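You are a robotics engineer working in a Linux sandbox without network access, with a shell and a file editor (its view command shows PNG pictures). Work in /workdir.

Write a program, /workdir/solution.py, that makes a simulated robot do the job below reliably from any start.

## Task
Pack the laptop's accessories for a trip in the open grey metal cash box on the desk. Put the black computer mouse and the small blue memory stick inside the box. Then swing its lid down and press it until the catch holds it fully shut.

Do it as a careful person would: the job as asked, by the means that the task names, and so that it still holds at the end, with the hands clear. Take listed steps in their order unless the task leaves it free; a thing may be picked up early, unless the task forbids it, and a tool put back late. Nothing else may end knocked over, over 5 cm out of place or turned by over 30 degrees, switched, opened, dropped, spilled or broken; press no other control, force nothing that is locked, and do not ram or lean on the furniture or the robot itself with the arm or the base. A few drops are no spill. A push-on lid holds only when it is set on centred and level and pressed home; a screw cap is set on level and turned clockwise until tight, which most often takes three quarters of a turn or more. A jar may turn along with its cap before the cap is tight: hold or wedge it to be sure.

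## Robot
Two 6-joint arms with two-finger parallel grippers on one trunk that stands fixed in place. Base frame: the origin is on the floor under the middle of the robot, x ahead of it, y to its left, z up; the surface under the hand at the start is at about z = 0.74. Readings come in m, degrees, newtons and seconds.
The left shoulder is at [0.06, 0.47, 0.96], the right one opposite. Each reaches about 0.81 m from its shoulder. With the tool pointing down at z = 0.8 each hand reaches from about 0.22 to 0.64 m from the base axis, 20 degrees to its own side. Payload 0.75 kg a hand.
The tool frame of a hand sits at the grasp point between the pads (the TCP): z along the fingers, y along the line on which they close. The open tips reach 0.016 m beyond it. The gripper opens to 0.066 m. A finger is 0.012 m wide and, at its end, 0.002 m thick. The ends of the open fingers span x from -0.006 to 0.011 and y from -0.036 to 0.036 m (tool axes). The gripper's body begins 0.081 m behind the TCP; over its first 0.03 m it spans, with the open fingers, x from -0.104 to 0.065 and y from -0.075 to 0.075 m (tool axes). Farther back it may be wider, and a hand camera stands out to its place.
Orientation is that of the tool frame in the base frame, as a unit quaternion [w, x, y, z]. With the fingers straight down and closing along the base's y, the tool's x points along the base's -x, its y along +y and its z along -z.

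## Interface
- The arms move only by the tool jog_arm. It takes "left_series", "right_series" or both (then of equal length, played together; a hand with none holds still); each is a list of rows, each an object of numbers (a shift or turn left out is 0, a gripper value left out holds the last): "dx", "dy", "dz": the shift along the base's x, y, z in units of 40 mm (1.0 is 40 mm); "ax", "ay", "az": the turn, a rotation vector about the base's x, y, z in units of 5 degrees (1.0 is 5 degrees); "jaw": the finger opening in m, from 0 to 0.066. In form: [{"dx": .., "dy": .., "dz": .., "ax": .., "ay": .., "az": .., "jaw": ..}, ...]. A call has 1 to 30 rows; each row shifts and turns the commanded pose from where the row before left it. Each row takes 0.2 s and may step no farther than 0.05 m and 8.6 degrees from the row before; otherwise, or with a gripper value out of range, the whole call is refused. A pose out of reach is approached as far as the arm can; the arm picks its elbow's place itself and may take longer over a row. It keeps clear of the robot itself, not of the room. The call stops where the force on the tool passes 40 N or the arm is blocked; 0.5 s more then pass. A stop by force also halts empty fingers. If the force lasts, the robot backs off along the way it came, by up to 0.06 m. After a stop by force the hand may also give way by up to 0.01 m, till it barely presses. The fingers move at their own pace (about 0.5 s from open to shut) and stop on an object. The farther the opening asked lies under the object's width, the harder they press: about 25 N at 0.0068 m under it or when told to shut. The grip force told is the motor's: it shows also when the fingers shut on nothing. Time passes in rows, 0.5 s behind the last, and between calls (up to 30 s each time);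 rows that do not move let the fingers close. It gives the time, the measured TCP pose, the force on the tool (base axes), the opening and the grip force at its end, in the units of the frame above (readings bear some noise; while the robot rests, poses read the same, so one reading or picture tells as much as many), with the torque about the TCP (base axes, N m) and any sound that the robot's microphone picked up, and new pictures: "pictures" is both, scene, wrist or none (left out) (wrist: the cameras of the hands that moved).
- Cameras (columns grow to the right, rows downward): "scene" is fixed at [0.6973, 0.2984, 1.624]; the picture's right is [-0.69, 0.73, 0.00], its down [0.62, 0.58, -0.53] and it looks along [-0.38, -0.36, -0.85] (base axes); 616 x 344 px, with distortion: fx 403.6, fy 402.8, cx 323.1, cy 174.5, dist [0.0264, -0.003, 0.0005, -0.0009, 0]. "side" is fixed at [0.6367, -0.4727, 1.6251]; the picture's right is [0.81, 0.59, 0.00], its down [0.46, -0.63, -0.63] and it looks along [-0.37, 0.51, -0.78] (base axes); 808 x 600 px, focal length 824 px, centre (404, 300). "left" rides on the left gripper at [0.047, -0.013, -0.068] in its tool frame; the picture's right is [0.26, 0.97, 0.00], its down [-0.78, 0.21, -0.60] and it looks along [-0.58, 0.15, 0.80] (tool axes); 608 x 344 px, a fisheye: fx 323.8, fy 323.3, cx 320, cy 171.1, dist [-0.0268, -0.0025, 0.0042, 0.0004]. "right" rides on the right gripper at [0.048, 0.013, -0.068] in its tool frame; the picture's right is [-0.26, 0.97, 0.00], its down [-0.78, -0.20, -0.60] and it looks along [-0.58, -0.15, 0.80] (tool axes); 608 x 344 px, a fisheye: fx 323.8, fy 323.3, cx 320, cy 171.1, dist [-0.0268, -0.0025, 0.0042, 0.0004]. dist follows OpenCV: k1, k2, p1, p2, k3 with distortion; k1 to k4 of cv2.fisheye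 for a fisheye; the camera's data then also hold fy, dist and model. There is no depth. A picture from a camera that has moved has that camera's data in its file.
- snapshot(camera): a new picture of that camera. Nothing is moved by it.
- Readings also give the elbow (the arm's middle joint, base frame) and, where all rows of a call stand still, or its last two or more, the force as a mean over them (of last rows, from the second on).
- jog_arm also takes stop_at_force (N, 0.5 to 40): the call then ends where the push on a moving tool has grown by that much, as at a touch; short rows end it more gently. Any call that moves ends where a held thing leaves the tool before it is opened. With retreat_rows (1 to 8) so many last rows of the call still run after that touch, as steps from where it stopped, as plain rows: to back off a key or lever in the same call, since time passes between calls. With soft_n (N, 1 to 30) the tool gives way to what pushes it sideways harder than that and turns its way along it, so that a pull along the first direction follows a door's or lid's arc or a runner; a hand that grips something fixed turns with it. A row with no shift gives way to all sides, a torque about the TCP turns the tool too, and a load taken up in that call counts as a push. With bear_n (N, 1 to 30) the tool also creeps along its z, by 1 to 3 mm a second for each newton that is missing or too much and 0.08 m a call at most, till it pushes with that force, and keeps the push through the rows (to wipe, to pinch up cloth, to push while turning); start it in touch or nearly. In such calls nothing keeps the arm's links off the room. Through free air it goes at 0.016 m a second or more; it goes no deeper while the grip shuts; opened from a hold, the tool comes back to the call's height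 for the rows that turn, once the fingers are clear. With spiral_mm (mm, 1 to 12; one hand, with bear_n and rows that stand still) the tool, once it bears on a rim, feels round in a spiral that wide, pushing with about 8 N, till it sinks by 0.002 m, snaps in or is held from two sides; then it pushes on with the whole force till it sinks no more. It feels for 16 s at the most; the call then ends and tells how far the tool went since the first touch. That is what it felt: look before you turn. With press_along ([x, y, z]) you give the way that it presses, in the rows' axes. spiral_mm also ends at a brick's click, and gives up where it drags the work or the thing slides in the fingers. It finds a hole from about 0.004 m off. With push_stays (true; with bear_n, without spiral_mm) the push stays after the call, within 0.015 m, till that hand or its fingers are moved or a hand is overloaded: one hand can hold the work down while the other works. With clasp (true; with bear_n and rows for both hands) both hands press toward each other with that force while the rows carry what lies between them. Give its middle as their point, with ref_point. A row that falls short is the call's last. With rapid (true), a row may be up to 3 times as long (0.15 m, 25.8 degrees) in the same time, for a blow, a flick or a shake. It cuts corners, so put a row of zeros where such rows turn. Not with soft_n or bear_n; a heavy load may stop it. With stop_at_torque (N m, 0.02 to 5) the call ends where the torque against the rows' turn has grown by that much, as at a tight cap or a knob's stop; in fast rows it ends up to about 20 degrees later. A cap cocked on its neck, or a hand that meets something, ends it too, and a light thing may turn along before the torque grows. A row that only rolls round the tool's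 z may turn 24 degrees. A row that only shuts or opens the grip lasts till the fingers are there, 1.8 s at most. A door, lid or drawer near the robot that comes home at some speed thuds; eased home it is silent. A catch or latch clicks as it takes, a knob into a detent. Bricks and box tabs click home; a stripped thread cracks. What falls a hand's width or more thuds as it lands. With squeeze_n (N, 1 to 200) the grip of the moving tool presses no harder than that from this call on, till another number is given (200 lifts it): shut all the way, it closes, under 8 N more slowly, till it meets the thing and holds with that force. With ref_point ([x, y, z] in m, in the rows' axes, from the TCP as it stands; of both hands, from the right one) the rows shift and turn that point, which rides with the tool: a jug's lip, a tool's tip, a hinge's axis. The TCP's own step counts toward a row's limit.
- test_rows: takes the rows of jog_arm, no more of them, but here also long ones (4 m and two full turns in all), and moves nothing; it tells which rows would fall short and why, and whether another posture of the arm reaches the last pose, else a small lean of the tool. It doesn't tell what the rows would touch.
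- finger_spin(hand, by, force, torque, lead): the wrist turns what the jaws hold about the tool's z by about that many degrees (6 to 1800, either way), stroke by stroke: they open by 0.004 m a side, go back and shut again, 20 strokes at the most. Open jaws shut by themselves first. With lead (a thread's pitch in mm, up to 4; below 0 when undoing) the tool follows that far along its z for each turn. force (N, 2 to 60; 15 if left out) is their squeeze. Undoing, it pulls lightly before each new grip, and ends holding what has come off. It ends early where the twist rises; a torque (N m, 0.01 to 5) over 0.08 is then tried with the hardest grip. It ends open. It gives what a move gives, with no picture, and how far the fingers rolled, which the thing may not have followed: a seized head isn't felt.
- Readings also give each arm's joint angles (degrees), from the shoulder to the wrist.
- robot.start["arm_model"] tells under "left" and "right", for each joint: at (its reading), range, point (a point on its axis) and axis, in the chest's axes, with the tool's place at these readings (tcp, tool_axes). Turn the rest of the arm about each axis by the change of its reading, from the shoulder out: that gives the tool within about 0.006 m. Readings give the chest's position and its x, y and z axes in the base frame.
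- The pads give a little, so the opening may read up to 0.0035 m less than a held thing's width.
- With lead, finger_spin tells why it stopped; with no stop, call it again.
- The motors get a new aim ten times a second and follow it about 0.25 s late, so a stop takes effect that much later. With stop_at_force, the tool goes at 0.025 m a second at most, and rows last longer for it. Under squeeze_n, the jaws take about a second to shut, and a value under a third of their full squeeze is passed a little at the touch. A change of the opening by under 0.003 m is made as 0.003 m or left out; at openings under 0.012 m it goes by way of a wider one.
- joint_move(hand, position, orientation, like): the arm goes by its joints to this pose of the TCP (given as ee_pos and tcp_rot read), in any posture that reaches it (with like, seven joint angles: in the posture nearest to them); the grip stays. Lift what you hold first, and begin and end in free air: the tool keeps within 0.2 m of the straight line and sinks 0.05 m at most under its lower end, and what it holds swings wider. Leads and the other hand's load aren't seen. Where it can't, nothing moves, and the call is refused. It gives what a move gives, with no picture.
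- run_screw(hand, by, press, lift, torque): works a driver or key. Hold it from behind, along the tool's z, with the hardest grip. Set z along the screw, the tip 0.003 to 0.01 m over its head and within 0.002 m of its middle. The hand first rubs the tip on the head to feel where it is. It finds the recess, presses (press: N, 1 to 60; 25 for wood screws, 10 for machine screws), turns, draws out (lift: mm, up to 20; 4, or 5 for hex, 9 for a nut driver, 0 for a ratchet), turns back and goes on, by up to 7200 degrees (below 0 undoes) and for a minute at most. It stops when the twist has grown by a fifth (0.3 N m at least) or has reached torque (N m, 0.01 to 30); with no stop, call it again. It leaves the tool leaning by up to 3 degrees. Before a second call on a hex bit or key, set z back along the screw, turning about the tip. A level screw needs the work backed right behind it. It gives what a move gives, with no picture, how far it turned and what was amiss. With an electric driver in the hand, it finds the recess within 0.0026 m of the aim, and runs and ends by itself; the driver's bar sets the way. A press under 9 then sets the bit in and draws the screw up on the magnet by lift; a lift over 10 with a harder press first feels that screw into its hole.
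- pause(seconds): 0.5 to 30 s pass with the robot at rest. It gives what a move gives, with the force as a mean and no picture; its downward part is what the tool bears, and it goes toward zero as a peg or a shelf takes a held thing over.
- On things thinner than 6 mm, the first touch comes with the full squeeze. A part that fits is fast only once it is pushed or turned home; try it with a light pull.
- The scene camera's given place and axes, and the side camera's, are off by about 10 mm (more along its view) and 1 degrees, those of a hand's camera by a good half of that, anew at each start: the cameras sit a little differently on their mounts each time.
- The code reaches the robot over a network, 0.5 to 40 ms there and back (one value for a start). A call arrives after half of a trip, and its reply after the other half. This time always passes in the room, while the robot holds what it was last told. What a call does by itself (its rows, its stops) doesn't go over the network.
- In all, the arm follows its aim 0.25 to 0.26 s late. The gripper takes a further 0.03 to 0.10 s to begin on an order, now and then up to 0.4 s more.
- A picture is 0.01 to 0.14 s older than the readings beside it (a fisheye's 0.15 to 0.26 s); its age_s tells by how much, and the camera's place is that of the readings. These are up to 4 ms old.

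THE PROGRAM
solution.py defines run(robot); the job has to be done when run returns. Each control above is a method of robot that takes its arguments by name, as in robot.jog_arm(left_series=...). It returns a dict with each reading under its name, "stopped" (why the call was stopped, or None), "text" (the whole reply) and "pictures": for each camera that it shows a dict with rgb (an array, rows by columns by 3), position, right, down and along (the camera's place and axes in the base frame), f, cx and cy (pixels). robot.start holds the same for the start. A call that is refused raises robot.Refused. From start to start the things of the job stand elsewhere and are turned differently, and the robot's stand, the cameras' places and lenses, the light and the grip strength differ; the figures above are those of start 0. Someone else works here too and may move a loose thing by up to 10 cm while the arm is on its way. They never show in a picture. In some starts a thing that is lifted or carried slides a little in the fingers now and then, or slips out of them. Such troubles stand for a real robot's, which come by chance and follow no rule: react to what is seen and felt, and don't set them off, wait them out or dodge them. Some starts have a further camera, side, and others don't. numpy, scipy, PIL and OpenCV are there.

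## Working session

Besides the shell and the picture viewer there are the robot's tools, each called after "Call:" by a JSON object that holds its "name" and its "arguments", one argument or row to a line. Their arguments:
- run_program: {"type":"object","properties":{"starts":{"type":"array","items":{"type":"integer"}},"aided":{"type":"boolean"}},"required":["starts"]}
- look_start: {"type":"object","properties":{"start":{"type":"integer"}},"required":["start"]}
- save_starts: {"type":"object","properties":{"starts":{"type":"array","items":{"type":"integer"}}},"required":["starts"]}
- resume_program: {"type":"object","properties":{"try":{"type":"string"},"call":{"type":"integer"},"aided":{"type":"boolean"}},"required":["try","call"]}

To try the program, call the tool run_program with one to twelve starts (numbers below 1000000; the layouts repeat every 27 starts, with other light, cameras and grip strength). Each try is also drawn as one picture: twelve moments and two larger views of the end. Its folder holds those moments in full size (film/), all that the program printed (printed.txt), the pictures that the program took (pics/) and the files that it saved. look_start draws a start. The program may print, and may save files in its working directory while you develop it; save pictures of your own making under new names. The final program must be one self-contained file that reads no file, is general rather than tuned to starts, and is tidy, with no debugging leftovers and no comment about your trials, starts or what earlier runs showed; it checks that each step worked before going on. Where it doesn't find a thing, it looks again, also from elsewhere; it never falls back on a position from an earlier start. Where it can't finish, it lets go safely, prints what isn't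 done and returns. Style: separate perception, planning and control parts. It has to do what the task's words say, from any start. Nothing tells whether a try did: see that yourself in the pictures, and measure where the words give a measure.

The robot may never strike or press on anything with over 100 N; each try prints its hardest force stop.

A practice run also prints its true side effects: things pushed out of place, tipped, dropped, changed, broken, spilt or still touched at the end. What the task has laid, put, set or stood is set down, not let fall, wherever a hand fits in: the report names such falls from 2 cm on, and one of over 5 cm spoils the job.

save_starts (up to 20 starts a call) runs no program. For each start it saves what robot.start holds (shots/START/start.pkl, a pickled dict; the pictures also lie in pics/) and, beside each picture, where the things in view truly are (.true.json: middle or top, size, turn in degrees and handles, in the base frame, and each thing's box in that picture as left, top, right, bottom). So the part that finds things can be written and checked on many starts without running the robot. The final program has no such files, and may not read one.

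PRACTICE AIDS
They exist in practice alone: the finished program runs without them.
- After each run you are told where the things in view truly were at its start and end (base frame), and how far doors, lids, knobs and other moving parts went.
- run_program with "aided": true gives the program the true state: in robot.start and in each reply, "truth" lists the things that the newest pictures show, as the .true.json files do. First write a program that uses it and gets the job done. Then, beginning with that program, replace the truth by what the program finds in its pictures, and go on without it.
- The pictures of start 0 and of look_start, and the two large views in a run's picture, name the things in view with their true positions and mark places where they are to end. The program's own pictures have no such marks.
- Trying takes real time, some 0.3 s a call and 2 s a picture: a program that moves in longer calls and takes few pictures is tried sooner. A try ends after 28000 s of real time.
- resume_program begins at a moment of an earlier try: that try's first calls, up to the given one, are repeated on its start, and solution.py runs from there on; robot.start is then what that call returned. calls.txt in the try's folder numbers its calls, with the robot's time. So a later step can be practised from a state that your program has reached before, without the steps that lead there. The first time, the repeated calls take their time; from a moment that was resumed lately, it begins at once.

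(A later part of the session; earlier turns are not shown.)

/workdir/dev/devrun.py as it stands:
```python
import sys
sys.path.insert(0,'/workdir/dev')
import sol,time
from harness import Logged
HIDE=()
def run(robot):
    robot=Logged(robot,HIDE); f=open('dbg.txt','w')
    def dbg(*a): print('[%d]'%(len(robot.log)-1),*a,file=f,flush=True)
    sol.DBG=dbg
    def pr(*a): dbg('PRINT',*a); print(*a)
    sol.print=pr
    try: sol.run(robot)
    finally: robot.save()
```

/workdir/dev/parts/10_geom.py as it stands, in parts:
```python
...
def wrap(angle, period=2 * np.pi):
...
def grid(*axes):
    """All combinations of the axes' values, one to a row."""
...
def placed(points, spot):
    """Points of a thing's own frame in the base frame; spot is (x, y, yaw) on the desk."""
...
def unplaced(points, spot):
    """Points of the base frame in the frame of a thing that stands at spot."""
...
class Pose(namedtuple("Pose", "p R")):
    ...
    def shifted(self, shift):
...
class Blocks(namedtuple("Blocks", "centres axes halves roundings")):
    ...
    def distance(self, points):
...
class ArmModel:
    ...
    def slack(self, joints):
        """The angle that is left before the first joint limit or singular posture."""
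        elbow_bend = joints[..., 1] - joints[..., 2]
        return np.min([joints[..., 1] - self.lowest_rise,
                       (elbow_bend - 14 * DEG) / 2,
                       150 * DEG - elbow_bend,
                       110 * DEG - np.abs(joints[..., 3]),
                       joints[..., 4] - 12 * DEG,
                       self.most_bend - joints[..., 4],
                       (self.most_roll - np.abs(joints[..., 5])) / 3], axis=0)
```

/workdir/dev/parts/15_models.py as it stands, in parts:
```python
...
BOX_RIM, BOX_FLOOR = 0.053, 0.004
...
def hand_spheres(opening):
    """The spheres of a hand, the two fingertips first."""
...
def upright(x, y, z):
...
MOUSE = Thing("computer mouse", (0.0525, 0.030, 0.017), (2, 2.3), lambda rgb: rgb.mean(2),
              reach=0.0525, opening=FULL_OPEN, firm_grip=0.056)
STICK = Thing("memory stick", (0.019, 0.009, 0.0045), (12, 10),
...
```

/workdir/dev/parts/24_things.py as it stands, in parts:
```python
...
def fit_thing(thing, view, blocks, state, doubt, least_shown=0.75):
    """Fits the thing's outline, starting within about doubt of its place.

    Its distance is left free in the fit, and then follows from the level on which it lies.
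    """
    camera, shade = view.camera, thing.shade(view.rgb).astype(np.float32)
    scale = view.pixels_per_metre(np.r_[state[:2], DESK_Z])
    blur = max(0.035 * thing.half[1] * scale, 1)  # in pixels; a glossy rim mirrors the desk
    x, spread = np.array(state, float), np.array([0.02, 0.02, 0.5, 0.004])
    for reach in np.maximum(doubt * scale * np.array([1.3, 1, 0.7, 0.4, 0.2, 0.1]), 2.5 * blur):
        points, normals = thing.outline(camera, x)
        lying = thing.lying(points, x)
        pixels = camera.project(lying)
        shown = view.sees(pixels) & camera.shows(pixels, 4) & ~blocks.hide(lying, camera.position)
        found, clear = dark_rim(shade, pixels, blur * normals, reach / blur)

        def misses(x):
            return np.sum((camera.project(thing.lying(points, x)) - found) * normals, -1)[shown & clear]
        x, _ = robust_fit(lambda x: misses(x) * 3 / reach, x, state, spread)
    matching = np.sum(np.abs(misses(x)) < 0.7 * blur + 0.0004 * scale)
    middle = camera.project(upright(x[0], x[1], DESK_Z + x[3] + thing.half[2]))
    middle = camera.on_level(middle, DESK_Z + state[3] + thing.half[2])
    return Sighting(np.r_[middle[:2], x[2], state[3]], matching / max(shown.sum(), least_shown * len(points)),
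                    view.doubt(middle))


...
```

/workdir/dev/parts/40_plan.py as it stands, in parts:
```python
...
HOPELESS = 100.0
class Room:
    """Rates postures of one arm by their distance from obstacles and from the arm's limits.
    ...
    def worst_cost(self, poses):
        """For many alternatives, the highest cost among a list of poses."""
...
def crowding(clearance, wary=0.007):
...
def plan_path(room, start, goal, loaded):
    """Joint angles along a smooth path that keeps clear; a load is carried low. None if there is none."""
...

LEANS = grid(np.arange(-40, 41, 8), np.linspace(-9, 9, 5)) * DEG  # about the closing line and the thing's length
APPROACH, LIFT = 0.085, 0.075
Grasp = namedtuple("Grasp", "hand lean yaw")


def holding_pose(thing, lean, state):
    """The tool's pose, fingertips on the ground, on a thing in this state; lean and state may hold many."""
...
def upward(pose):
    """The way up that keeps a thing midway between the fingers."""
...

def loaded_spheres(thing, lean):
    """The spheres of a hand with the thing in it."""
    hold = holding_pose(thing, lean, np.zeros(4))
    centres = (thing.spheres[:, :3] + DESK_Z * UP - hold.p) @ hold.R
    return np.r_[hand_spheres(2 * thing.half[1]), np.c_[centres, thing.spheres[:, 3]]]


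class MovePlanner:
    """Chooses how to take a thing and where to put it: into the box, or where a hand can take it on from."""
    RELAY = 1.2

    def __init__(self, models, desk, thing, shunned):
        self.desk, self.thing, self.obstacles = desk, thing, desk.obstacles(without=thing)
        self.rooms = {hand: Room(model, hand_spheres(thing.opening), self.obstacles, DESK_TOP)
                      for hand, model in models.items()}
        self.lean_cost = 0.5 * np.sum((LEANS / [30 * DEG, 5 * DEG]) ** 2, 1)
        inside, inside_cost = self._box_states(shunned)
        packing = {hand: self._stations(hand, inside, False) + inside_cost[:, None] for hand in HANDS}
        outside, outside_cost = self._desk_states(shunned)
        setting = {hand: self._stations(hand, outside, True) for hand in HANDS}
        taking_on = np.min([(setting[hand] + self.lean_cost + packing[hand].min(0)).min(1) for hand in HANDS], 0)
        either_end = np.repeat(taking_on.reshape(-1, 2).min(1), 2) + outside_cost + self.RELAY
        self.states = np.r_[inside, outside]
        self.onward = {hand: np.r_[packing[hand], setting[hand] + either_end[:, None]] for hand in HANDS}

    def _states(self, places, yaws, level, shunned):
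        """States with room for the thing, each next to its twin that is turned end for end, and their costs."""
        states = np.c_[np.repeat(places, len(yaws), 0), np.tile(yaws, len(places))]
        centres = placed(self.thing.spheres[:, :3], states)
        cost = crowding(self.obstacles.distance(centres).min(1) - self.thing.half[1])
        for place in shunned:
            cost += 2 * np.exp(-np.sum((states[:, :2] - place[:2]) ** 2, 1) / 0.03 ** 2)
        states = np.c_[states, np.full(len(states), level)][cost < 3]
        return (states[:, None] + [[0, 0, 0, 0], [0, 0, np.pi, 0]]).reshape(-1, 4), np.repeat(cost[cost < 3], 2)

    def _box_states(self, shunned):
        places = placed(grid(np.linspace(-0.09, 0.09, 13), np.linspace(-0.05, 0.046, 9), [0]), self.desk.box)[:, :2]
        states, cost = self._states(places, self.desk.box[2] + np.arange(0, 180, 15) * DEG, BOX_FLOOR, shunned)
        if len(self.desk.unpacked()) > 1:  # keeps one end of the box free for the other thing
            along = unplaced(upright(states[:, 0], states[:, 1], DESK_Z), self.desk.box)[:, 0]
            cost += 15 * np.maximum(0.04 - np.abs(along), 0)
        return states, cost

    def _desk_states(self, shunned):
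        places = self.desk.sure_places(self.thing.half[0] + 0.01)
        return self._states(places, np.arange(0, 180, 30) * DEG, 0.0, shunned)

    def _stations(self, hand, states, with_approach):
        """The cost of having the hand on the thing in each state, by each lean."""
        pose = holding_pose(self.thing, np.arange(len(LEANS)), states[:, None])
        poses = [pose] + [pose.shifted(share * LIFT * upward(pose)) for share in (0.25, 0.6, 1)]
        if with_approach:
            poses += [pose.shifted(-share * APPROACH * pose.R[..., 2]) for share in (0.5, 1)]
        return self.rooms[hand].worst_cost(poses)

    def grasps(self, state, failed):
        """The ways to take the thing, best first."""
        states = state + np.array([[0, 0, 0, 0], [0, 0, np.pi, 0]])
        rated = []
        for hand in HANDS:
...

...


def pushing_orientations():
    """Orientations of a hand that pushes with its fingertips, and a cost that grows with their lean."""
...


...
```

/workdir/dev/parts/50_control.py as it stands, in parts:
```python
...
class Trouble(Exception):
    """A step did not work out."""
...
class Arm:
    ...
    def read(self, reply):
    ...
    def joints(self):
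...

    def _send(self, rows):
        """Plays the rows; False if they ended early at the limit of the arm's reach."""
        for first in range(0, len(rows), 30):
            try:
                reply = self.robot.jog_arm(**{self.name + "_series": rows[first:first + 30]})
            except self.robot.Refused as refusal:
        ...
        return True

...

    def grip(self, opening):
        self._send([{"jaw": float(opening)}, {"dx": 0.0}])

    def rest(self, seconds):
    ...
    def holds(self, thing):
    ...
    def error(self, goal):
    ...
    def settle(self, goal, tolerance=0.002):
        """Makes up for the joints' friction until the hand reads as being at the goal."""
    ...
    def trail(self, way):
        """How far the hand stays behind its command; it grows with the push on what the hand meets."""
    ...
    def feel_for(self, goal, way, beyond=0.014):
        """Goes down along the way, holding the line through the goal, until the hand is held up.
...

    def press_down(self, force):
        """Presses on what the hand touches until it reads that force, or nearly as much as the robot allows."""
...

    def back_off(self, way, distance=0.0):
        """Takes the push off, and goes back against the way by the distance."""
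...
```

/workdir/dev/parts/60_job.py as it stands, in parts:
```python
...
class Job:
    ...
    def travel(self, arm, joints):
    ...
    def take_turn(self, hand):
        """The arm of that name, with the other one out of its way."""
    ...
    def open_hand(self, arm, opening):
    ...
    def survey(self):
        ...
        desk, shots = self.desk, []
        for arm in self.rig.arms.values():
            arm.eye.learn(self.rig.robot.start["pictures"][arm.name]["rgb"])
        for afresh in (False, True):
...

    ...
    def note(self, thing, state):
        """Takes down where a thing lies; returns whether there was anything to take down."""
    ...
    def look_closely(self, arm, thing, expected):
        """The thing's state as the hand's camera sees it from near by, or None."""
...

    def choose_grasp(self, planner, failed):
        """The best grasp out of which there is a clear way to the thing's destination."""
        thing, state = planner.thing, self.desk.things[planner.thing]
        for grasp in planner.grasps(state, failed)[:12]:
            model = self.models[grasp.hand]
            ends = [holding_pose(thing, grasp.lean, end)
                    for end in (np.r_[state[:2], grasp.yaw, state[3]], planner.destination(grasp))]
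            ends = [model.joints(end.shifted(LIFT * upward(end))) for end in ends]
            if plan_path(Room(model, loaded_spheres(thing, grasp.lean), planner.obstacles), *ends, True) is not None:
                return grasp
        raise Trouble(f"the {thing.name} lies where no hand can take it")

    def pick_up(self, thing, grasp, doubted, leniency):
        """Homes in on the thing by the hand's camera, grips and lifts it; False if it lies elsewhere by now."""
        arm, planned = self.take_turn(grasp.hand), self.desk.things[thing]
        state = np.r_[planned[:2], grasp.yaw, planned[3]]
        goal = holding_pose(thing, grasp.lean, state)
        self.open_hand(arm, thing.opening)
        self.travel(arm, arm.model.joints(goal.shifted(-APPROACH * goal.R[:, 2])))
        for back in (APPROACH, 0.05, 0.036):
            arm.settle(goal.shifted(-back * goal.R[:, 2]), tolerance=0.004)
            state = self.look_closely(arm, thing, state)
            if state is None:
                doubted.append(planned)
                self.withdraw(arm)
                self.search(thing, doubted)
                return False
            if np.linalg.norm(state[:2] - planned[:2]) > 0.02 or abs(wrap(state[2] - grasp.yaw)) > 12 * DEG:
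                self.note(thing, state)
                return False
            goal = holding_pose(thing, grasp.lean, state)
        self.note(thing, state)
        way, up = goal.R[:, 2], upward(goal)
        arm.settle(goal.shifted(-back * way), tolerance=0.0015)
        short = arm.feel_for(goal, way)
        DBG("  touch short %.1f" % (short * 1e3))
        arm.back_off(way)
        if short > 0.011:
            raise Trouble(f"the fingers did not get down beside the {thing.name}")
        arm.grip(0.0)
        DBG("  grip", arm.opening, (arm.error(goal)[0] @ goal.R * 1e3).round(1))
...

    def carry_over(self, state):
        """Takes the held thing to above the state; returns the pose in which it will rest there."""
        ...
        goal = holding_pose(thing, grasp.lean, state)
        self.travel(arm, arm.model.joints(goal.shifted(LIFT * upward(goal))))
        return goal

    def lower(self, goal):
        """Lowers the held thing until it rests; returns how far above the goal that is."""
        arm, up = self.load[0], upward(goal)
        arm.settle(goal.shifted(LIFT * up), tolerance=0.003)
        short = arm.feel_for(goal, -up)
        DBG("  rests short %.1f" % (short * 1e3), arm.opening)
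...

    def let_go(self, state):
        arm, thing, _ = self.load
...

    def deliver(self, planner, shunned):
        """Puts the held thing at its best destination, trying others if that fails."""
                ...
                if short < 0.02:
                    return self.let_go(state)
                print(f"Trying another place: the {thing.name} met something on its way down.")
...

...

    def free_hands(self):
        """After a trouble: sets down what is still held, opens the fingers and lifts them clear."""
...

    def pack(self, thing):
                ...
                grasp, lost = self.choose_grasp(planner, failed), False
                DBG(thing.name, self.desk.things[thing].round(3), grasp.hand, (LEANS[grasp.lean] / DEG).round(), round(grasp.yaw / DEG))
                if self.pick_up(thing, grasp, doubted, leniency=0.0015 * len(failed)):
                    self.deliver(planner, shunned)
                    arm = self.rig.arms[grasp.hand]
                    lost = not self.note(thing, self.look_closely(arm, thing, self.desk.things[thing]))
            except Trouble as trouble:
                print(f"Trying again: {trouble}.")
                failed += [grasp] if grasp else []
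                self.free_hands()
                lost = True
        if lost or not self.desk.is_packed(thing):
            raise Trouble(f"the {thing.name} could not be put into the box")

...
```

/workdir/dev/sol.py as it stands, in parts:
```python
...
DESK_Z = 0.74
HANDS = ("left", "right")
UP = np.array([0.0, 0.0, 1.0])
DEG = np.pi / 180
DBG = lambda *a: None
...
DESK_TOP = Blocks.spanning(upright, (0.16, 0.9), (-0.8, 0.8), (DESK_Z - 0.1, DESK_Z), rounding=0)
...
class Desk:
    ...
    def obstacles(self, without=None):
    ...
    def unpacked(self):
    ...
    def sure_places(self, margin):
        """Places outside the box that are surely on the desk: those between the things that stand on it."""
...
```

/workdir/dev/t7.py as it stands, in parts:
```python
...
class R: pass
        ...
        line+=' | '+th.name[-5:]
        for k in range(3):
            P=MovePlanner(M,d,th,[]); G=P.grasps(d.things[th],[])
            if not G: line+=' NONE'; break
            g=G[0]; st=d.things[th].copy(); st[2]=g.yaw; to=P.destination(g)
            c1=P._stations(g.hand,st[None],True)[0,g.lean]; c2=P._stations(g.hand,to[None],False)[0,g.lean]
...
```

```bash
cd /workdir/dev && python - <<'EOF'
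p='/workdir/dev/parts/10_geom.py'; s=open(p).read()
s=s.replace("(elbow_bend - 14 * DEG) / 2","(elbow_bend - 18 * DEG) / 2"); open(p,'w').write(s)
p='/workdir/dev/parts/15_models.py'; s=open(p).read()
s=s.replace("firm_grip=0.056","firm_grip=0.058"); open(p,'w').write(s)
p='/workdir/dev/parts/24_things.py'; s=open(p).read()
s=s.replace("0.02, 0.02, 0.5, 0.004","0.02, 0.02, 0.5, 0.008"); open(p,'w').write(s)

p='/workdir/dev/parts/40_plan.py'; s=open(p).read()
s=s.replace('''LEANS = grid(np.arange(-40, 41, 8), np.linspace(-9, 9, 5)) * DEG  # about the closing line and the thing's length
APPROACH, LIFT = 0.085, 0.075
Grasp = namedtuple("Grasp", "hand lean yaw")
''','''LEANS = grid(np.arange(-40, 41, 8), np.arange(-18, 19, 9)) * DEG  # about the closing line and the thing's length
ALL_LEANS = np.arange(len(LEANS))
APPROACH, LIFT = 0.085, 0.075
Grasp = namedtuple("Grasp", "hand lean yaw slide")  # slide: the state to slide the thing to; None to lift it
''')
a=s.index('class MovePlanner:'); b=s.index('def pushing_orientations')
s=s[:a]+'''class MovePlanner:
    """Chooses how to take a thing and where to put it: into the box, or where a hand can take it on from.

    A hand that leans sideways has one fingertip above the thing's waist. It can't lift the
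    thing then, but it can slide it out of a tight spot.
    """
    RELAY, SLIDE = 1.2, 1.5

    def __init__(self, models, desk, thing, shunned):
        self.desk, self.thing, self.obstacles = desk, thing, desk.obstacles(without=thing)
        self.rooms = {hand: Room(model, hand_spheres(thing.opening), self.obstacles, DESK_TOP)
                      for hand, model in models.items()}
        self.lean_cost = 0.5 * np.sum(((LEANS - [4 * DEG, 0]) / [30 * DEG, 12 * DEG]) ** 2, 1)
        self.lifting = ALL_LEANS[np.abs(np.sin(LEANS[:, 1])) * (thing.opening / 2 + thing.half[1]) < thing.WAIST]
        inside, inside_cost = self._box_states(shunned)
        packing = {hand: self._stations(hand, inside, False) + inside_cost[:, None] for hand in HANDS}
        self.outside, outside_cost = self._desk_states(shunned)
        setting = {hand: self._stations(hand, self.outside, True) + outside_cost[:, None] for hand in HANDS}
        relay_cost = self._taking_cost(setting, packing) + self.RELAY
        self.states = np.r_[inside, self.outside]
        self.onward = {hand: np.r_[packing[hand], setting[hand] + relay_cost[:, None]] for hand in HANDS}
        self.slide_cost = self._taking_cost(setting, self.onward) + self.SLIDE

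    def _taking_cost(self, stations, onward):
        """For each state on the desk, the cost of lifting the thing from there, by either end, and going on."""
        costs = [(stations[hand] + self.lean_cost + onward[hand].min(0)).min(1) for hand in HANDS]
        return np.repeat(np.min(costs, 0).reshape(-1, 2).min(1), 2)

    def _crowding(self, states):
        centres = placed(self.thing.spheres[:, :3], states[..., :3])
        return crowding(self.obstacles.distance(centres).min(-1) - self.thing.half[1])

    def _states(self, places, yaws, level, shunned):
        """States with room for the thing, each next to its twin that is turned end for end, and their costs."""
        states = grid(np.arange(len(places)), yaws, [level])
        states = np.c_[places[states[:, 0].astype(int)], states[:, 1:]]
        cost = self._crowding(states)
        for place in shunned:
            cost += 2 * np.exp(-np.sum((states[:, :2] - place[:2]) ** 2, 1) / 0.03 ** 2)
        return (states[cost < 3, None] + TWINS).reshape(-1, 4), np.repeat(cost[cost < 3], 2)

    def _box_states(self, shunned):
        places = placed(grid(np.linspace(-0.09, 0.09, 13), np.linspace(-0.05, 0.046, 9), [0]), self.desk.box)[:, :2]
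        states, cost = self._states(places, self.desk.box[2] + np.arange(0, 180, 15) * DEG, BOX_FLOOR, shunned)
        if len(self.desk.unpacked()) > 1:  # keeps one end of the box free for the other thing
            along = unplaced(upright(states[:, 0], states[:, 1], DESK_Z), self.desk.box)[:, 0]
            cost += 15 * np.maximum(0.04 - np.abs(along), 0)
        return states, cost

    def _desk_states(self, shunned):
        places = self.desk.sure_places(self.thing.half[0] + 0.01)
        return self._states(places, np.arange(0, 180, 20) * DEG, 0.0, shunned)

    def _stations(self, hand, states, with_approach):
        """The cost of lifting the thing from each state, or setting it down there, by each lean."""
        pose = holding_pose(self.thing, self.lifting, states[:, None])
        costs = np.full((len(states), len(LEANS)), HOPELESS)
        costs[:, self.lifting] = self.rooms[hand].worst_cost(
            way_up(pose) + (way_in(pose) if with_approach else []))
        return costs

    def _lifts(self, hand, start):
        costs = self._stations(hand, start[None], True)[0] + self.lean_cost + self.onward[hand].min(0)
        return [(costs[lean], Grasp(hand, lean, start[2], None)) for lean in self.lifting]

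    def _slides(self, hand, start):
        moves = self.outside - start
        moves[:, 2] = wrap(moves[:, 2])
        lengths = np.linalg.norm(moves[:, :2], axis=1)
        near = (lengths > 0.02) & (lengths < 0.13) & (np.abs(moves[:, 2]) < 45 * DEG) & (self.slide_cost < 15)
        if not near.any():
            return []
        ways, room = start + np.linspace(0.2, 1, 5)[:, None, None] * moves[near], self.rooms[hand]
        poses = [holding_pose(self.thing, ALL_LEANS, states[:, None]) for states in ways]
        going = self.slide_cost[near] + self._crowding(ways).max(0) + 5 * lengths[near] + np.abs(moves[near, 2]) / 2
        going = going[:, None] + room.worst_cost(way_up(poses[-1]) + poses[:-1])
        first = holding_pose(self.thing, ALL_LEANS, start)
        costs = room.worst_cost([first] + way_in(first)) + self.lean_cost + going.min(0)
        return [(costs[lean], Grasp(hand, lean, start[2], ways[-1, np.argmin(going[:, lean])])) for lean in ALL_LEANS]

    def grasps(self, state, failed):
        """The ways to take the thing, best first; those like ones that have failed count as worse."""
        def rating(option):
            cost, grasp = option
            for old in failed:
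                if (old.slide is None) == (grasp.slide is None):
                    cost += 0.5 + 0.5 * (old.hand == grasp.hand and abs(wrap(old.yaw - grasp.yaw)) < 0.5
                                         and np.abs(LEANS[old.lean] - LEANS[grasp.lean]).max() < 10 * DEG)
            return cost

        starts = [(hand, start) for hand in HANDS for start in state + TWINS]
        options = [option for hand, start in starts for option in self._lifts(hand, start)]
        if min(map(rating, options)) > self.slide_cost.min(initial=HOPELESS):
            options += [option for hand, start in starts for option in self._slides(hand, start)]
        DBG("  options", [(round(rating(o), 1), o[1].slide is not None) for o in sorted(options, key=rating)[:1]], round(min(rating(o) for o in options if o[1].slide is None), 1))
        return [grasp for cost, grasp in sorted(options, key=rating) if cost < HOPELESS / 2]

    def destination(self, grasp):
        """The best state in which to set the thing down out of this grasp, or None."""
        costs = self.onward[grasp.hand][:, grasp.lean]
        return self.states[np.argmin(costs)] if costs.min() < HOPELESS / 2 else None


'''+s[b:]
s=s.replace('''def loaded_spheres(thing, lean):''','''def way_up(pose):
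    return [pose.shifted(share * LIFT * upward(pose)) for share in (0, 0.25, 0.6, 1)]


def way_in(pose):
    return [pose.shifted(-share * APPROACH * pose.R[..., 2]) for share in (0.5, 1)]


def loaded_spheres(thing, lean):''')
s=s.replace('''APPROACH, LIFT = 0.085, 0.075
''','''APPROACH, LIFT = 0.085, 0.075
TWINS = np.array([[0, 0, 0, 0], [0, 0, np.pi, 0]])  # added to a state: as it is, and end for end
''')
open(p,'w').write(s)

p='/workdir/dev/parts/50_control.py'; s=open(p).read()
s=s.replace('''    def _send(self, rows):
        """Plays the rows; False if they ended early at the limit of the arm's reach."""
        for first in range(0, len(rows), 30):
            try:
                reply = self.robot.jog_arm(**{self.name + "_series": rows[first:first + 30]})''','''    def _send(self, rows, **options):
        """Plays the rows; False if they ended early at the limit of the arm's reach."""
        for first in range(0, len(rows), 30):
            try:
                reply = self.robot.jog_arm(**{self.name + "_series": rows[first:first + 30]}, **options)''')
s=s.replace('''    def grip(self, opening):
        self._send([{"jaw": float(opening)}, {"dx": 0.0}])
''','''    def grip(self, opening, squeeze=200):
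        self._send([{"jaw": float(opening)}, {"dx": 0.0}], squeeze_n=squeeze)
''')
s=s.replace('''    def press_down(self, force):''','''    def skim(self, poses):
        """Goes through poses that lie close together, keeping the fingertips lightly on the desk."""
        for pose in poses:
            shift, swing = self.error(pose)
            sinking = np.clip(0.005 - self.trail(-UP), -0.002, 0.003)
            DBG("   skim err", (shift * 1e3).round(1), "trail %.1f" % (self.trail(-UP) * 1e3), self.opening, self.force.tolist())
            self.shift(np.r_[0.9 * shift[:2], -sinking], 0.7 * swing)

    def press_down(self, force):''')
open(p,'w').write(s)

p='/workdir/dev/parts/60_job.py'; s=open(p).read()
a=s.index('    def choose_grasp('); b=s.index('    def carry_over(')
s=s[:a]+'''    def choose_grasp(self, planner, failed):
        """The best grasp out of which there is a clear way to the thing's destination."""
        thing, state = planner.thing, self.desk.things[planner.thing]
        for grasp in planner.grasps(state, failed)[:12]:
            if grasp.slide is not None:
                return grasp
            model = self.models[grasp.hand]
            ends = [model.joints(way_up(holding_pose(thing, grasp.lean, end))[-1])
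                    for end in (self.as_grasped(thing, grasp), planner.destination(grasp))]
            if plan_path(Room(model, loaded_spheres(thing, grasp.lean), planner.obstacles), *ends, True) is not None:
                return grasp
        raise Trouble(f"the {thing.name} lies where no hand can take it")

    def as_grasped(self, thing, grasp):
        """The thing's state, reckoned from the end by which the grasp takes it."""
        x, y, yaw, level = self.desk.things[thing]
        return np.array([x, y, grasp.yaw + wrap(yaw - grasp.yaw, np.pi), level])

    def reach_round(self, thing, grasp, doubted):
        """Homes in on the thing by the hand's camera and lowers the open fingers round it to the ground.

        Returns False if the thing lies elsewhere by now.
        """
        arm, planned = self.take_turn(grasp.hand), self.as_grasped(thing, grasp)
        state, goal = planned, holding_pose(thing, grasp.lean, planned)
        self.open_hand(arm, thing.opening)
        self.travel(arm, arm.model.joints(way_in(goal)[-1]))
        for back in (APPROACH, 0.05, 0.036):
            arm.settle(goal.shifted(-back * goal.R[:, 2]), tolerance=0.004)
            state = self.look_closely(arm, thing, state)
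            if not self.note(thing, state):
                doubted.append(planned)
                raise Trouble(f"the {thing.name} is not where it was expected")
            if np.linalg.norm(state[:2] - planned[:2]) > 0.02 or abs(wrap(state[2] - grasp.yaw)) > 12 * DEG:
                return False
            goal = holding_pose(thing, grasp.lean, state)
        way = goal.R[:, 2]
        arm.settle(goal.shifted(-back * way), tolerance=0.0015)
        short = arm.feel_for(goal, way)
        DBG("  touch short %.1f" % (short * 1e3))
        arm.back_off(way)
        if short > 0.011:
            raise Trouble(f"the fingers did not get down beside the {thing.name}")
        return True

    def slide(self, thing, grasp):
        """Holds the thing lightly and slides it over the desk."""
        arm, start = self.rig.arms[grasp.hand], self.as_grasped(thing, grasp)
        move = grasp.slide - start
        move[2] = wrap(move[2])
        DBG(" slide", move.round(3))
        count = int(max(np.linalg.norm(move[:2]) / 0.008, abs(move[2]) / (4 * DEG))) + 1
        arm.grip(0.0, squeeze=7)
        arm.skim([holding_pose(thing, grasp.lean, start + share * move) for share in np.linspace(0, 1, count + 1)])
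        self.let_go(arm, thing, grasp.slide)

    def lift(self, thing, grasp, leniency):
        """Grips the thing and lifts it, at first only a little to see that it stays in the fingers."""
        arm = self.rig.arms[grasp.hand]
        arm.grip(0.0)
        gripped, up, ground = arm.opening, upward(arm.pose), arm.pose
        DBG("  grip", arm.opening)
        if not arm.holds(thing) or gripped < thing.firm_grip - leniency:
            raise Trouble(f"the fingers got no firm grip on the {thing.name}")
        self.load = arm, thing, grasp
        arm.shift(0.025 * up)
        arm.rest(0.4)
        DBG("  trial lift %.1f" % (arm.error(ground)[0][2] * -1e3), arm.opening)
        if arm.opening > gripped - 0.0006 - leniency:
            arm.shift((LIFT - 0.025) * up)
        if not arm.holds(thing) or arm.opening < gripped - 0.0006 - leniency:
            raise Trouble(f"the {thing.name} slipped")

'''+s[b:]
a=s.index('    def let_go('); b=s.index('    def deliver(')
s=s[:a]+'''    def let_go(self, arm, thing, state):
        arm.grip(min(thing.opening, 2 * thing.half[1] + 0.012))
        self.load = None
        self.note(thing, state)
        arm.shift(LIFT * upward(arm.pose))

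'''+s[b:]
s=s.replace("return self.let_go(state)","return self.let_go(arm, thing, state)")
s=s.replace('''        self.travel(arm, arm.model.joints(goal.shifted(LIFT * upward(goal))))
        return goal
''','''        self.travel(arm, arm.model.joints(way_up(goal)[-1]))
        arm.settle(way_up(goal)[-1], tolerance=0.003)
        return goal
''')
s=s.replace('''        arm.settle(goal.shifted(LIFT * up), tolerance=0.003)
        short = arm.feel_for(goal, -up)''','''        short = arm.feel_for(goal, -up)''')
a=s.index('    def free_hands('); b=s.index('        for arm in self.rig.arms.values():\n            if arm.pose.p[2] < DESK_Z + 0.06')
s=s[:a]+'''    def put_back(self):
        """Sets the held thing down where it was taken from."""
        arm, thing, grasp = self.load
        origin = self.as_grasped(thing, grasp)
        goal = holding_pose(thing, grasp.lean, origin)
        if np.linalg.norm(arm.error(goal)[0][:2]) > 0.025:
            self.carry_over(origin)
        for _ in range(4):
            if self.lower(goal) < 0.012:
                break
        self.let_go(arm, thing, origin)

    def free_hands(self):
        """After a trouble: sets down what is still held, opens the fingers and lifts them clear."""
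        if self.load:
            arm, thing, _ = self.load
            if arm.holds(thing):
                self.put_back()
            else:
                self.load = None
                self.desk.things[thing][:2] = arm.pose.p[:2]
'''+s[b:]
a=s.index('                DBG(thing.name, self.desk.things[thing]'); b=s.index('            except Trouble as trouble:\n                print(f"Trying again: {trouble}.")\n                failed')
s=s[:a]+'''                DBG(thing.name, self.desk.things[thing].round(3), grasp.hand, (LEANS[grasp.lean] / DEG).round(), round(grasp.yaw / DEG))
                if not self.reach_round(thing, grasp, doubted):
                    continue
                if grasp.slide is None:
                    self.lift(thing, grasp, leniency=0.0008 * len(failed))
                    self.deliver(planner, shunned)
                else:
                    self.slide(thing, grasp)
                    failed.append(grasp)
                lost = not self.note(thing, self.look_closely(self.rig.arms[grasp.hand], thing, self.desk.things[thing]))
'''+s[b:]
open(p,'w').write(s)
EOF
python build.py && python - <<'EOF'
s=open('/workdir/dev/t7.py').read()
s=s.replace("for k in range(3):","for k in range(4):").replace("            g=G[0]; st=","""            g=G[0]
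            if g.slide is not None:
                line+=' SLIDE %s(%d,%d) %s'%(g.hand[0],*np.round(LEANS[g.lean]/DEG),np.round((g.slide-np.r_[d.things[th][:2],g.yaw,0])[:3]*[1e3,1e3,1/DEG])); d.things[th]=g.slide; continue
            st=""")
open('/workdir/dev/t7.py','w').write(s)
EOF
cd /workdir/dev && (python t7.py $(seq 0 2 26) > /tmp/a.txt & python t7.py $(seq 1 2 25) > /tmp/b.txt; wait; cat /tmp/a.txt /tmp/b.txt | sort -n)
```

```text
0  | mouse l(-16,0) 1.4/0.3 z0.85 r(-32,0) 1.3/0.3 z0.93 | stick r(-8,0) 1.5/0.1 z0.93 | l 24 sl9 | r 0 sl36 13s
1  | mouse l(24,0) 0.1/0.4 z0.88 | stick l(16,0) 0.1/0.9 z0.87 | r 24 sl19 | l 12 sl12 8s
2  | mouse l(32,0) 0.9/0.9 z0.87 | stick l(8,0) 0.0/0.0 z0.83 r(-24,9) 0.4/0.7 z0.87 | r 24 sl17 | r 12 sl6 12s
3  | mouse l(16,0) 0.1/0.4 z0.88 | stick l(24,0) 0.2/0.4 z0.87 | r 24 sl17 | r 0 sl17 12s
4  | mouse r(-24,0) 0.8/0.3 z0.88 | stick r(16,0) 0.2/0.1 z0.86 | r 12 sl16 | r 0 sl26 10s
5  | mouse l(-8,0) 0.8/0.8 z1.06 | stick l(8,9) 0.1/0.1 z0.83 r(0,0) 0.2/0.1 z0.87 | l 36 sl9 | r 0 sl36 16s
6  | mouse l(16,0) 2.4/0.6 z0.88 | stick r(-16,0) 0.6/0.1 z0.88 | r 24 sl10 | r 0 sl18 8s
7  | mouse l(32,0) 0.6/1.3 z0.89 | stick l(0,0) 0.0/0.0 z0.83 r(8,0) 0.1/0.1 z0.86 | r 24 sl20 | r 0 sl12 16s
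8  | mouse l(24,0) 1.8/1.4 z0.89 | stick l(-8,0) 0.4/0.1 z0.83 r(-32,9) 1.3/0.3 z1.01 | r 24 sl19 | r 0 sl14 15s
9  | mouse l(-16,0) 0.6/0.6 z0.87 | stick l(16,9) 0.0/0.7 z0.88 | r 24 sl10 | l 12 sl14 8s
10  | mouse SLIDE l(-16,18) [-31.   9. -33.] l(24,0) 1.5/1.7 z0.94 | stick r(16,9) 0.9/0.1 z0.87 | l 36 sl8 | r 0 sl33 9s
11  | mouse l(24,0) 0.1/0.3 z0.87 | stick l(8,-9) 0.3/0.1 z0.83 r(8,0) 0.1/0.1 z0.87 | r 24 sl9 | r 0 sl32 18s
12  | mouse l(24,0) 0.1/1.2 z0.88 | stick r(16,9) 0.3/0.1 z0.88 | r 24 sl10 | r 0 sl16 10s
13  | mouse l(16,0) 0.1/0.3 z0.88 | stick l(8,0) 0.0/0.5 z0.87 | r 24 sl19 | l 0 sl12 9s
14  | mouse r(32,0) 1.2/0.3 z0.88 | stick l(8,0) 0.0/0.0 z0.83 r(-16,0) 0.0/0.1 z0.87 | r 36 sl6 | r 0 sl17 11s
15  | mouse l(8,0) 0.1/0.0 z0.83 r(-8,0) 0.1/0.1 z0.88 | stick r(-8,9) 1.0/0.0 z0.87 | r 24 sl9 | r 0 sl18 10s
16  | mouse l(16,0) 0.1/0.3 z0.88 | stick l(8,0) 0.1/0.6 z0.87 | r 24 sl13 | r 0 sl21 10s
17  | mouse l(24,0) 0.3/1.4 z0.88 | stick r(0,-9) 1.6/0.1 z0.87 | r 24 sl8 | r 12 sl14 10s
18  | mouse l(16,0) 0.0/0.4 z0.88 | stick l(24,-9) 0.0/1.6 z0.89 | r 24 sl11 | r 0 sl33 13s
19  | mouse l(24,0) 0.0/0.6 z0.89 | stick l(24,9) 0.0/0.8 z0.87 | r 24 sl18 | r 0 sl12 12s
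20  | mouse l(-16,0) 0.2/0.6 z0.88 | stick r(8,0) 0.2/0.1 z0.86 | r 36 sl5 | r 0 sl24 8s
21  | mouse l(-8,0) 0.0/0.0 z0.83 r(-8,0) 0.1/0.1 z0.87 | stick r(0,-9) 0.2/0.1 z0.87 | r 24 sl26 | r 0 sl27 15s
22  | mouse SLIDE l(-16,-9) [-14. -21.   2.] l(-8,0) 1.0/1.5 z0.93 | stick l(24,-9) 0.2/4.3 z0.99 | l 24 sl10 | r 0 sl33 13s
23  | mouse l(8,0) 0.3/0.0 z0.83 r(0,0) 0.1/0.1 z0.88 | stick r(-16,9) 0.4/0.1 z0.87 | r 24 sl23 | r 0 sl14 18s
24  | mouse l(8,0) 0.1/0.0 z0.83 r(-8,0) 0.0/0.1 z0.88 | stick r(-8,-9) 0.2/0.1 z0.87 | r 24 sl3 | r 0 sl35 14s
25  | mouse l(-16,0) 0.0/0.5 z0.88 | stick l(32,-9) 0.2/1.7 z0.87 | r 48 sl7 | r 0 sl24 6s
26  | mouse l(8,0) 0.3/0.2 z0.88 | stick l(16,0) 0.0/0.2 z0.87 | r 24 sl16 | l 0 sl15 11s
```

```bash
cd /workdir && cp dev/devrun.py solution.py
```

```text
(no output)
```

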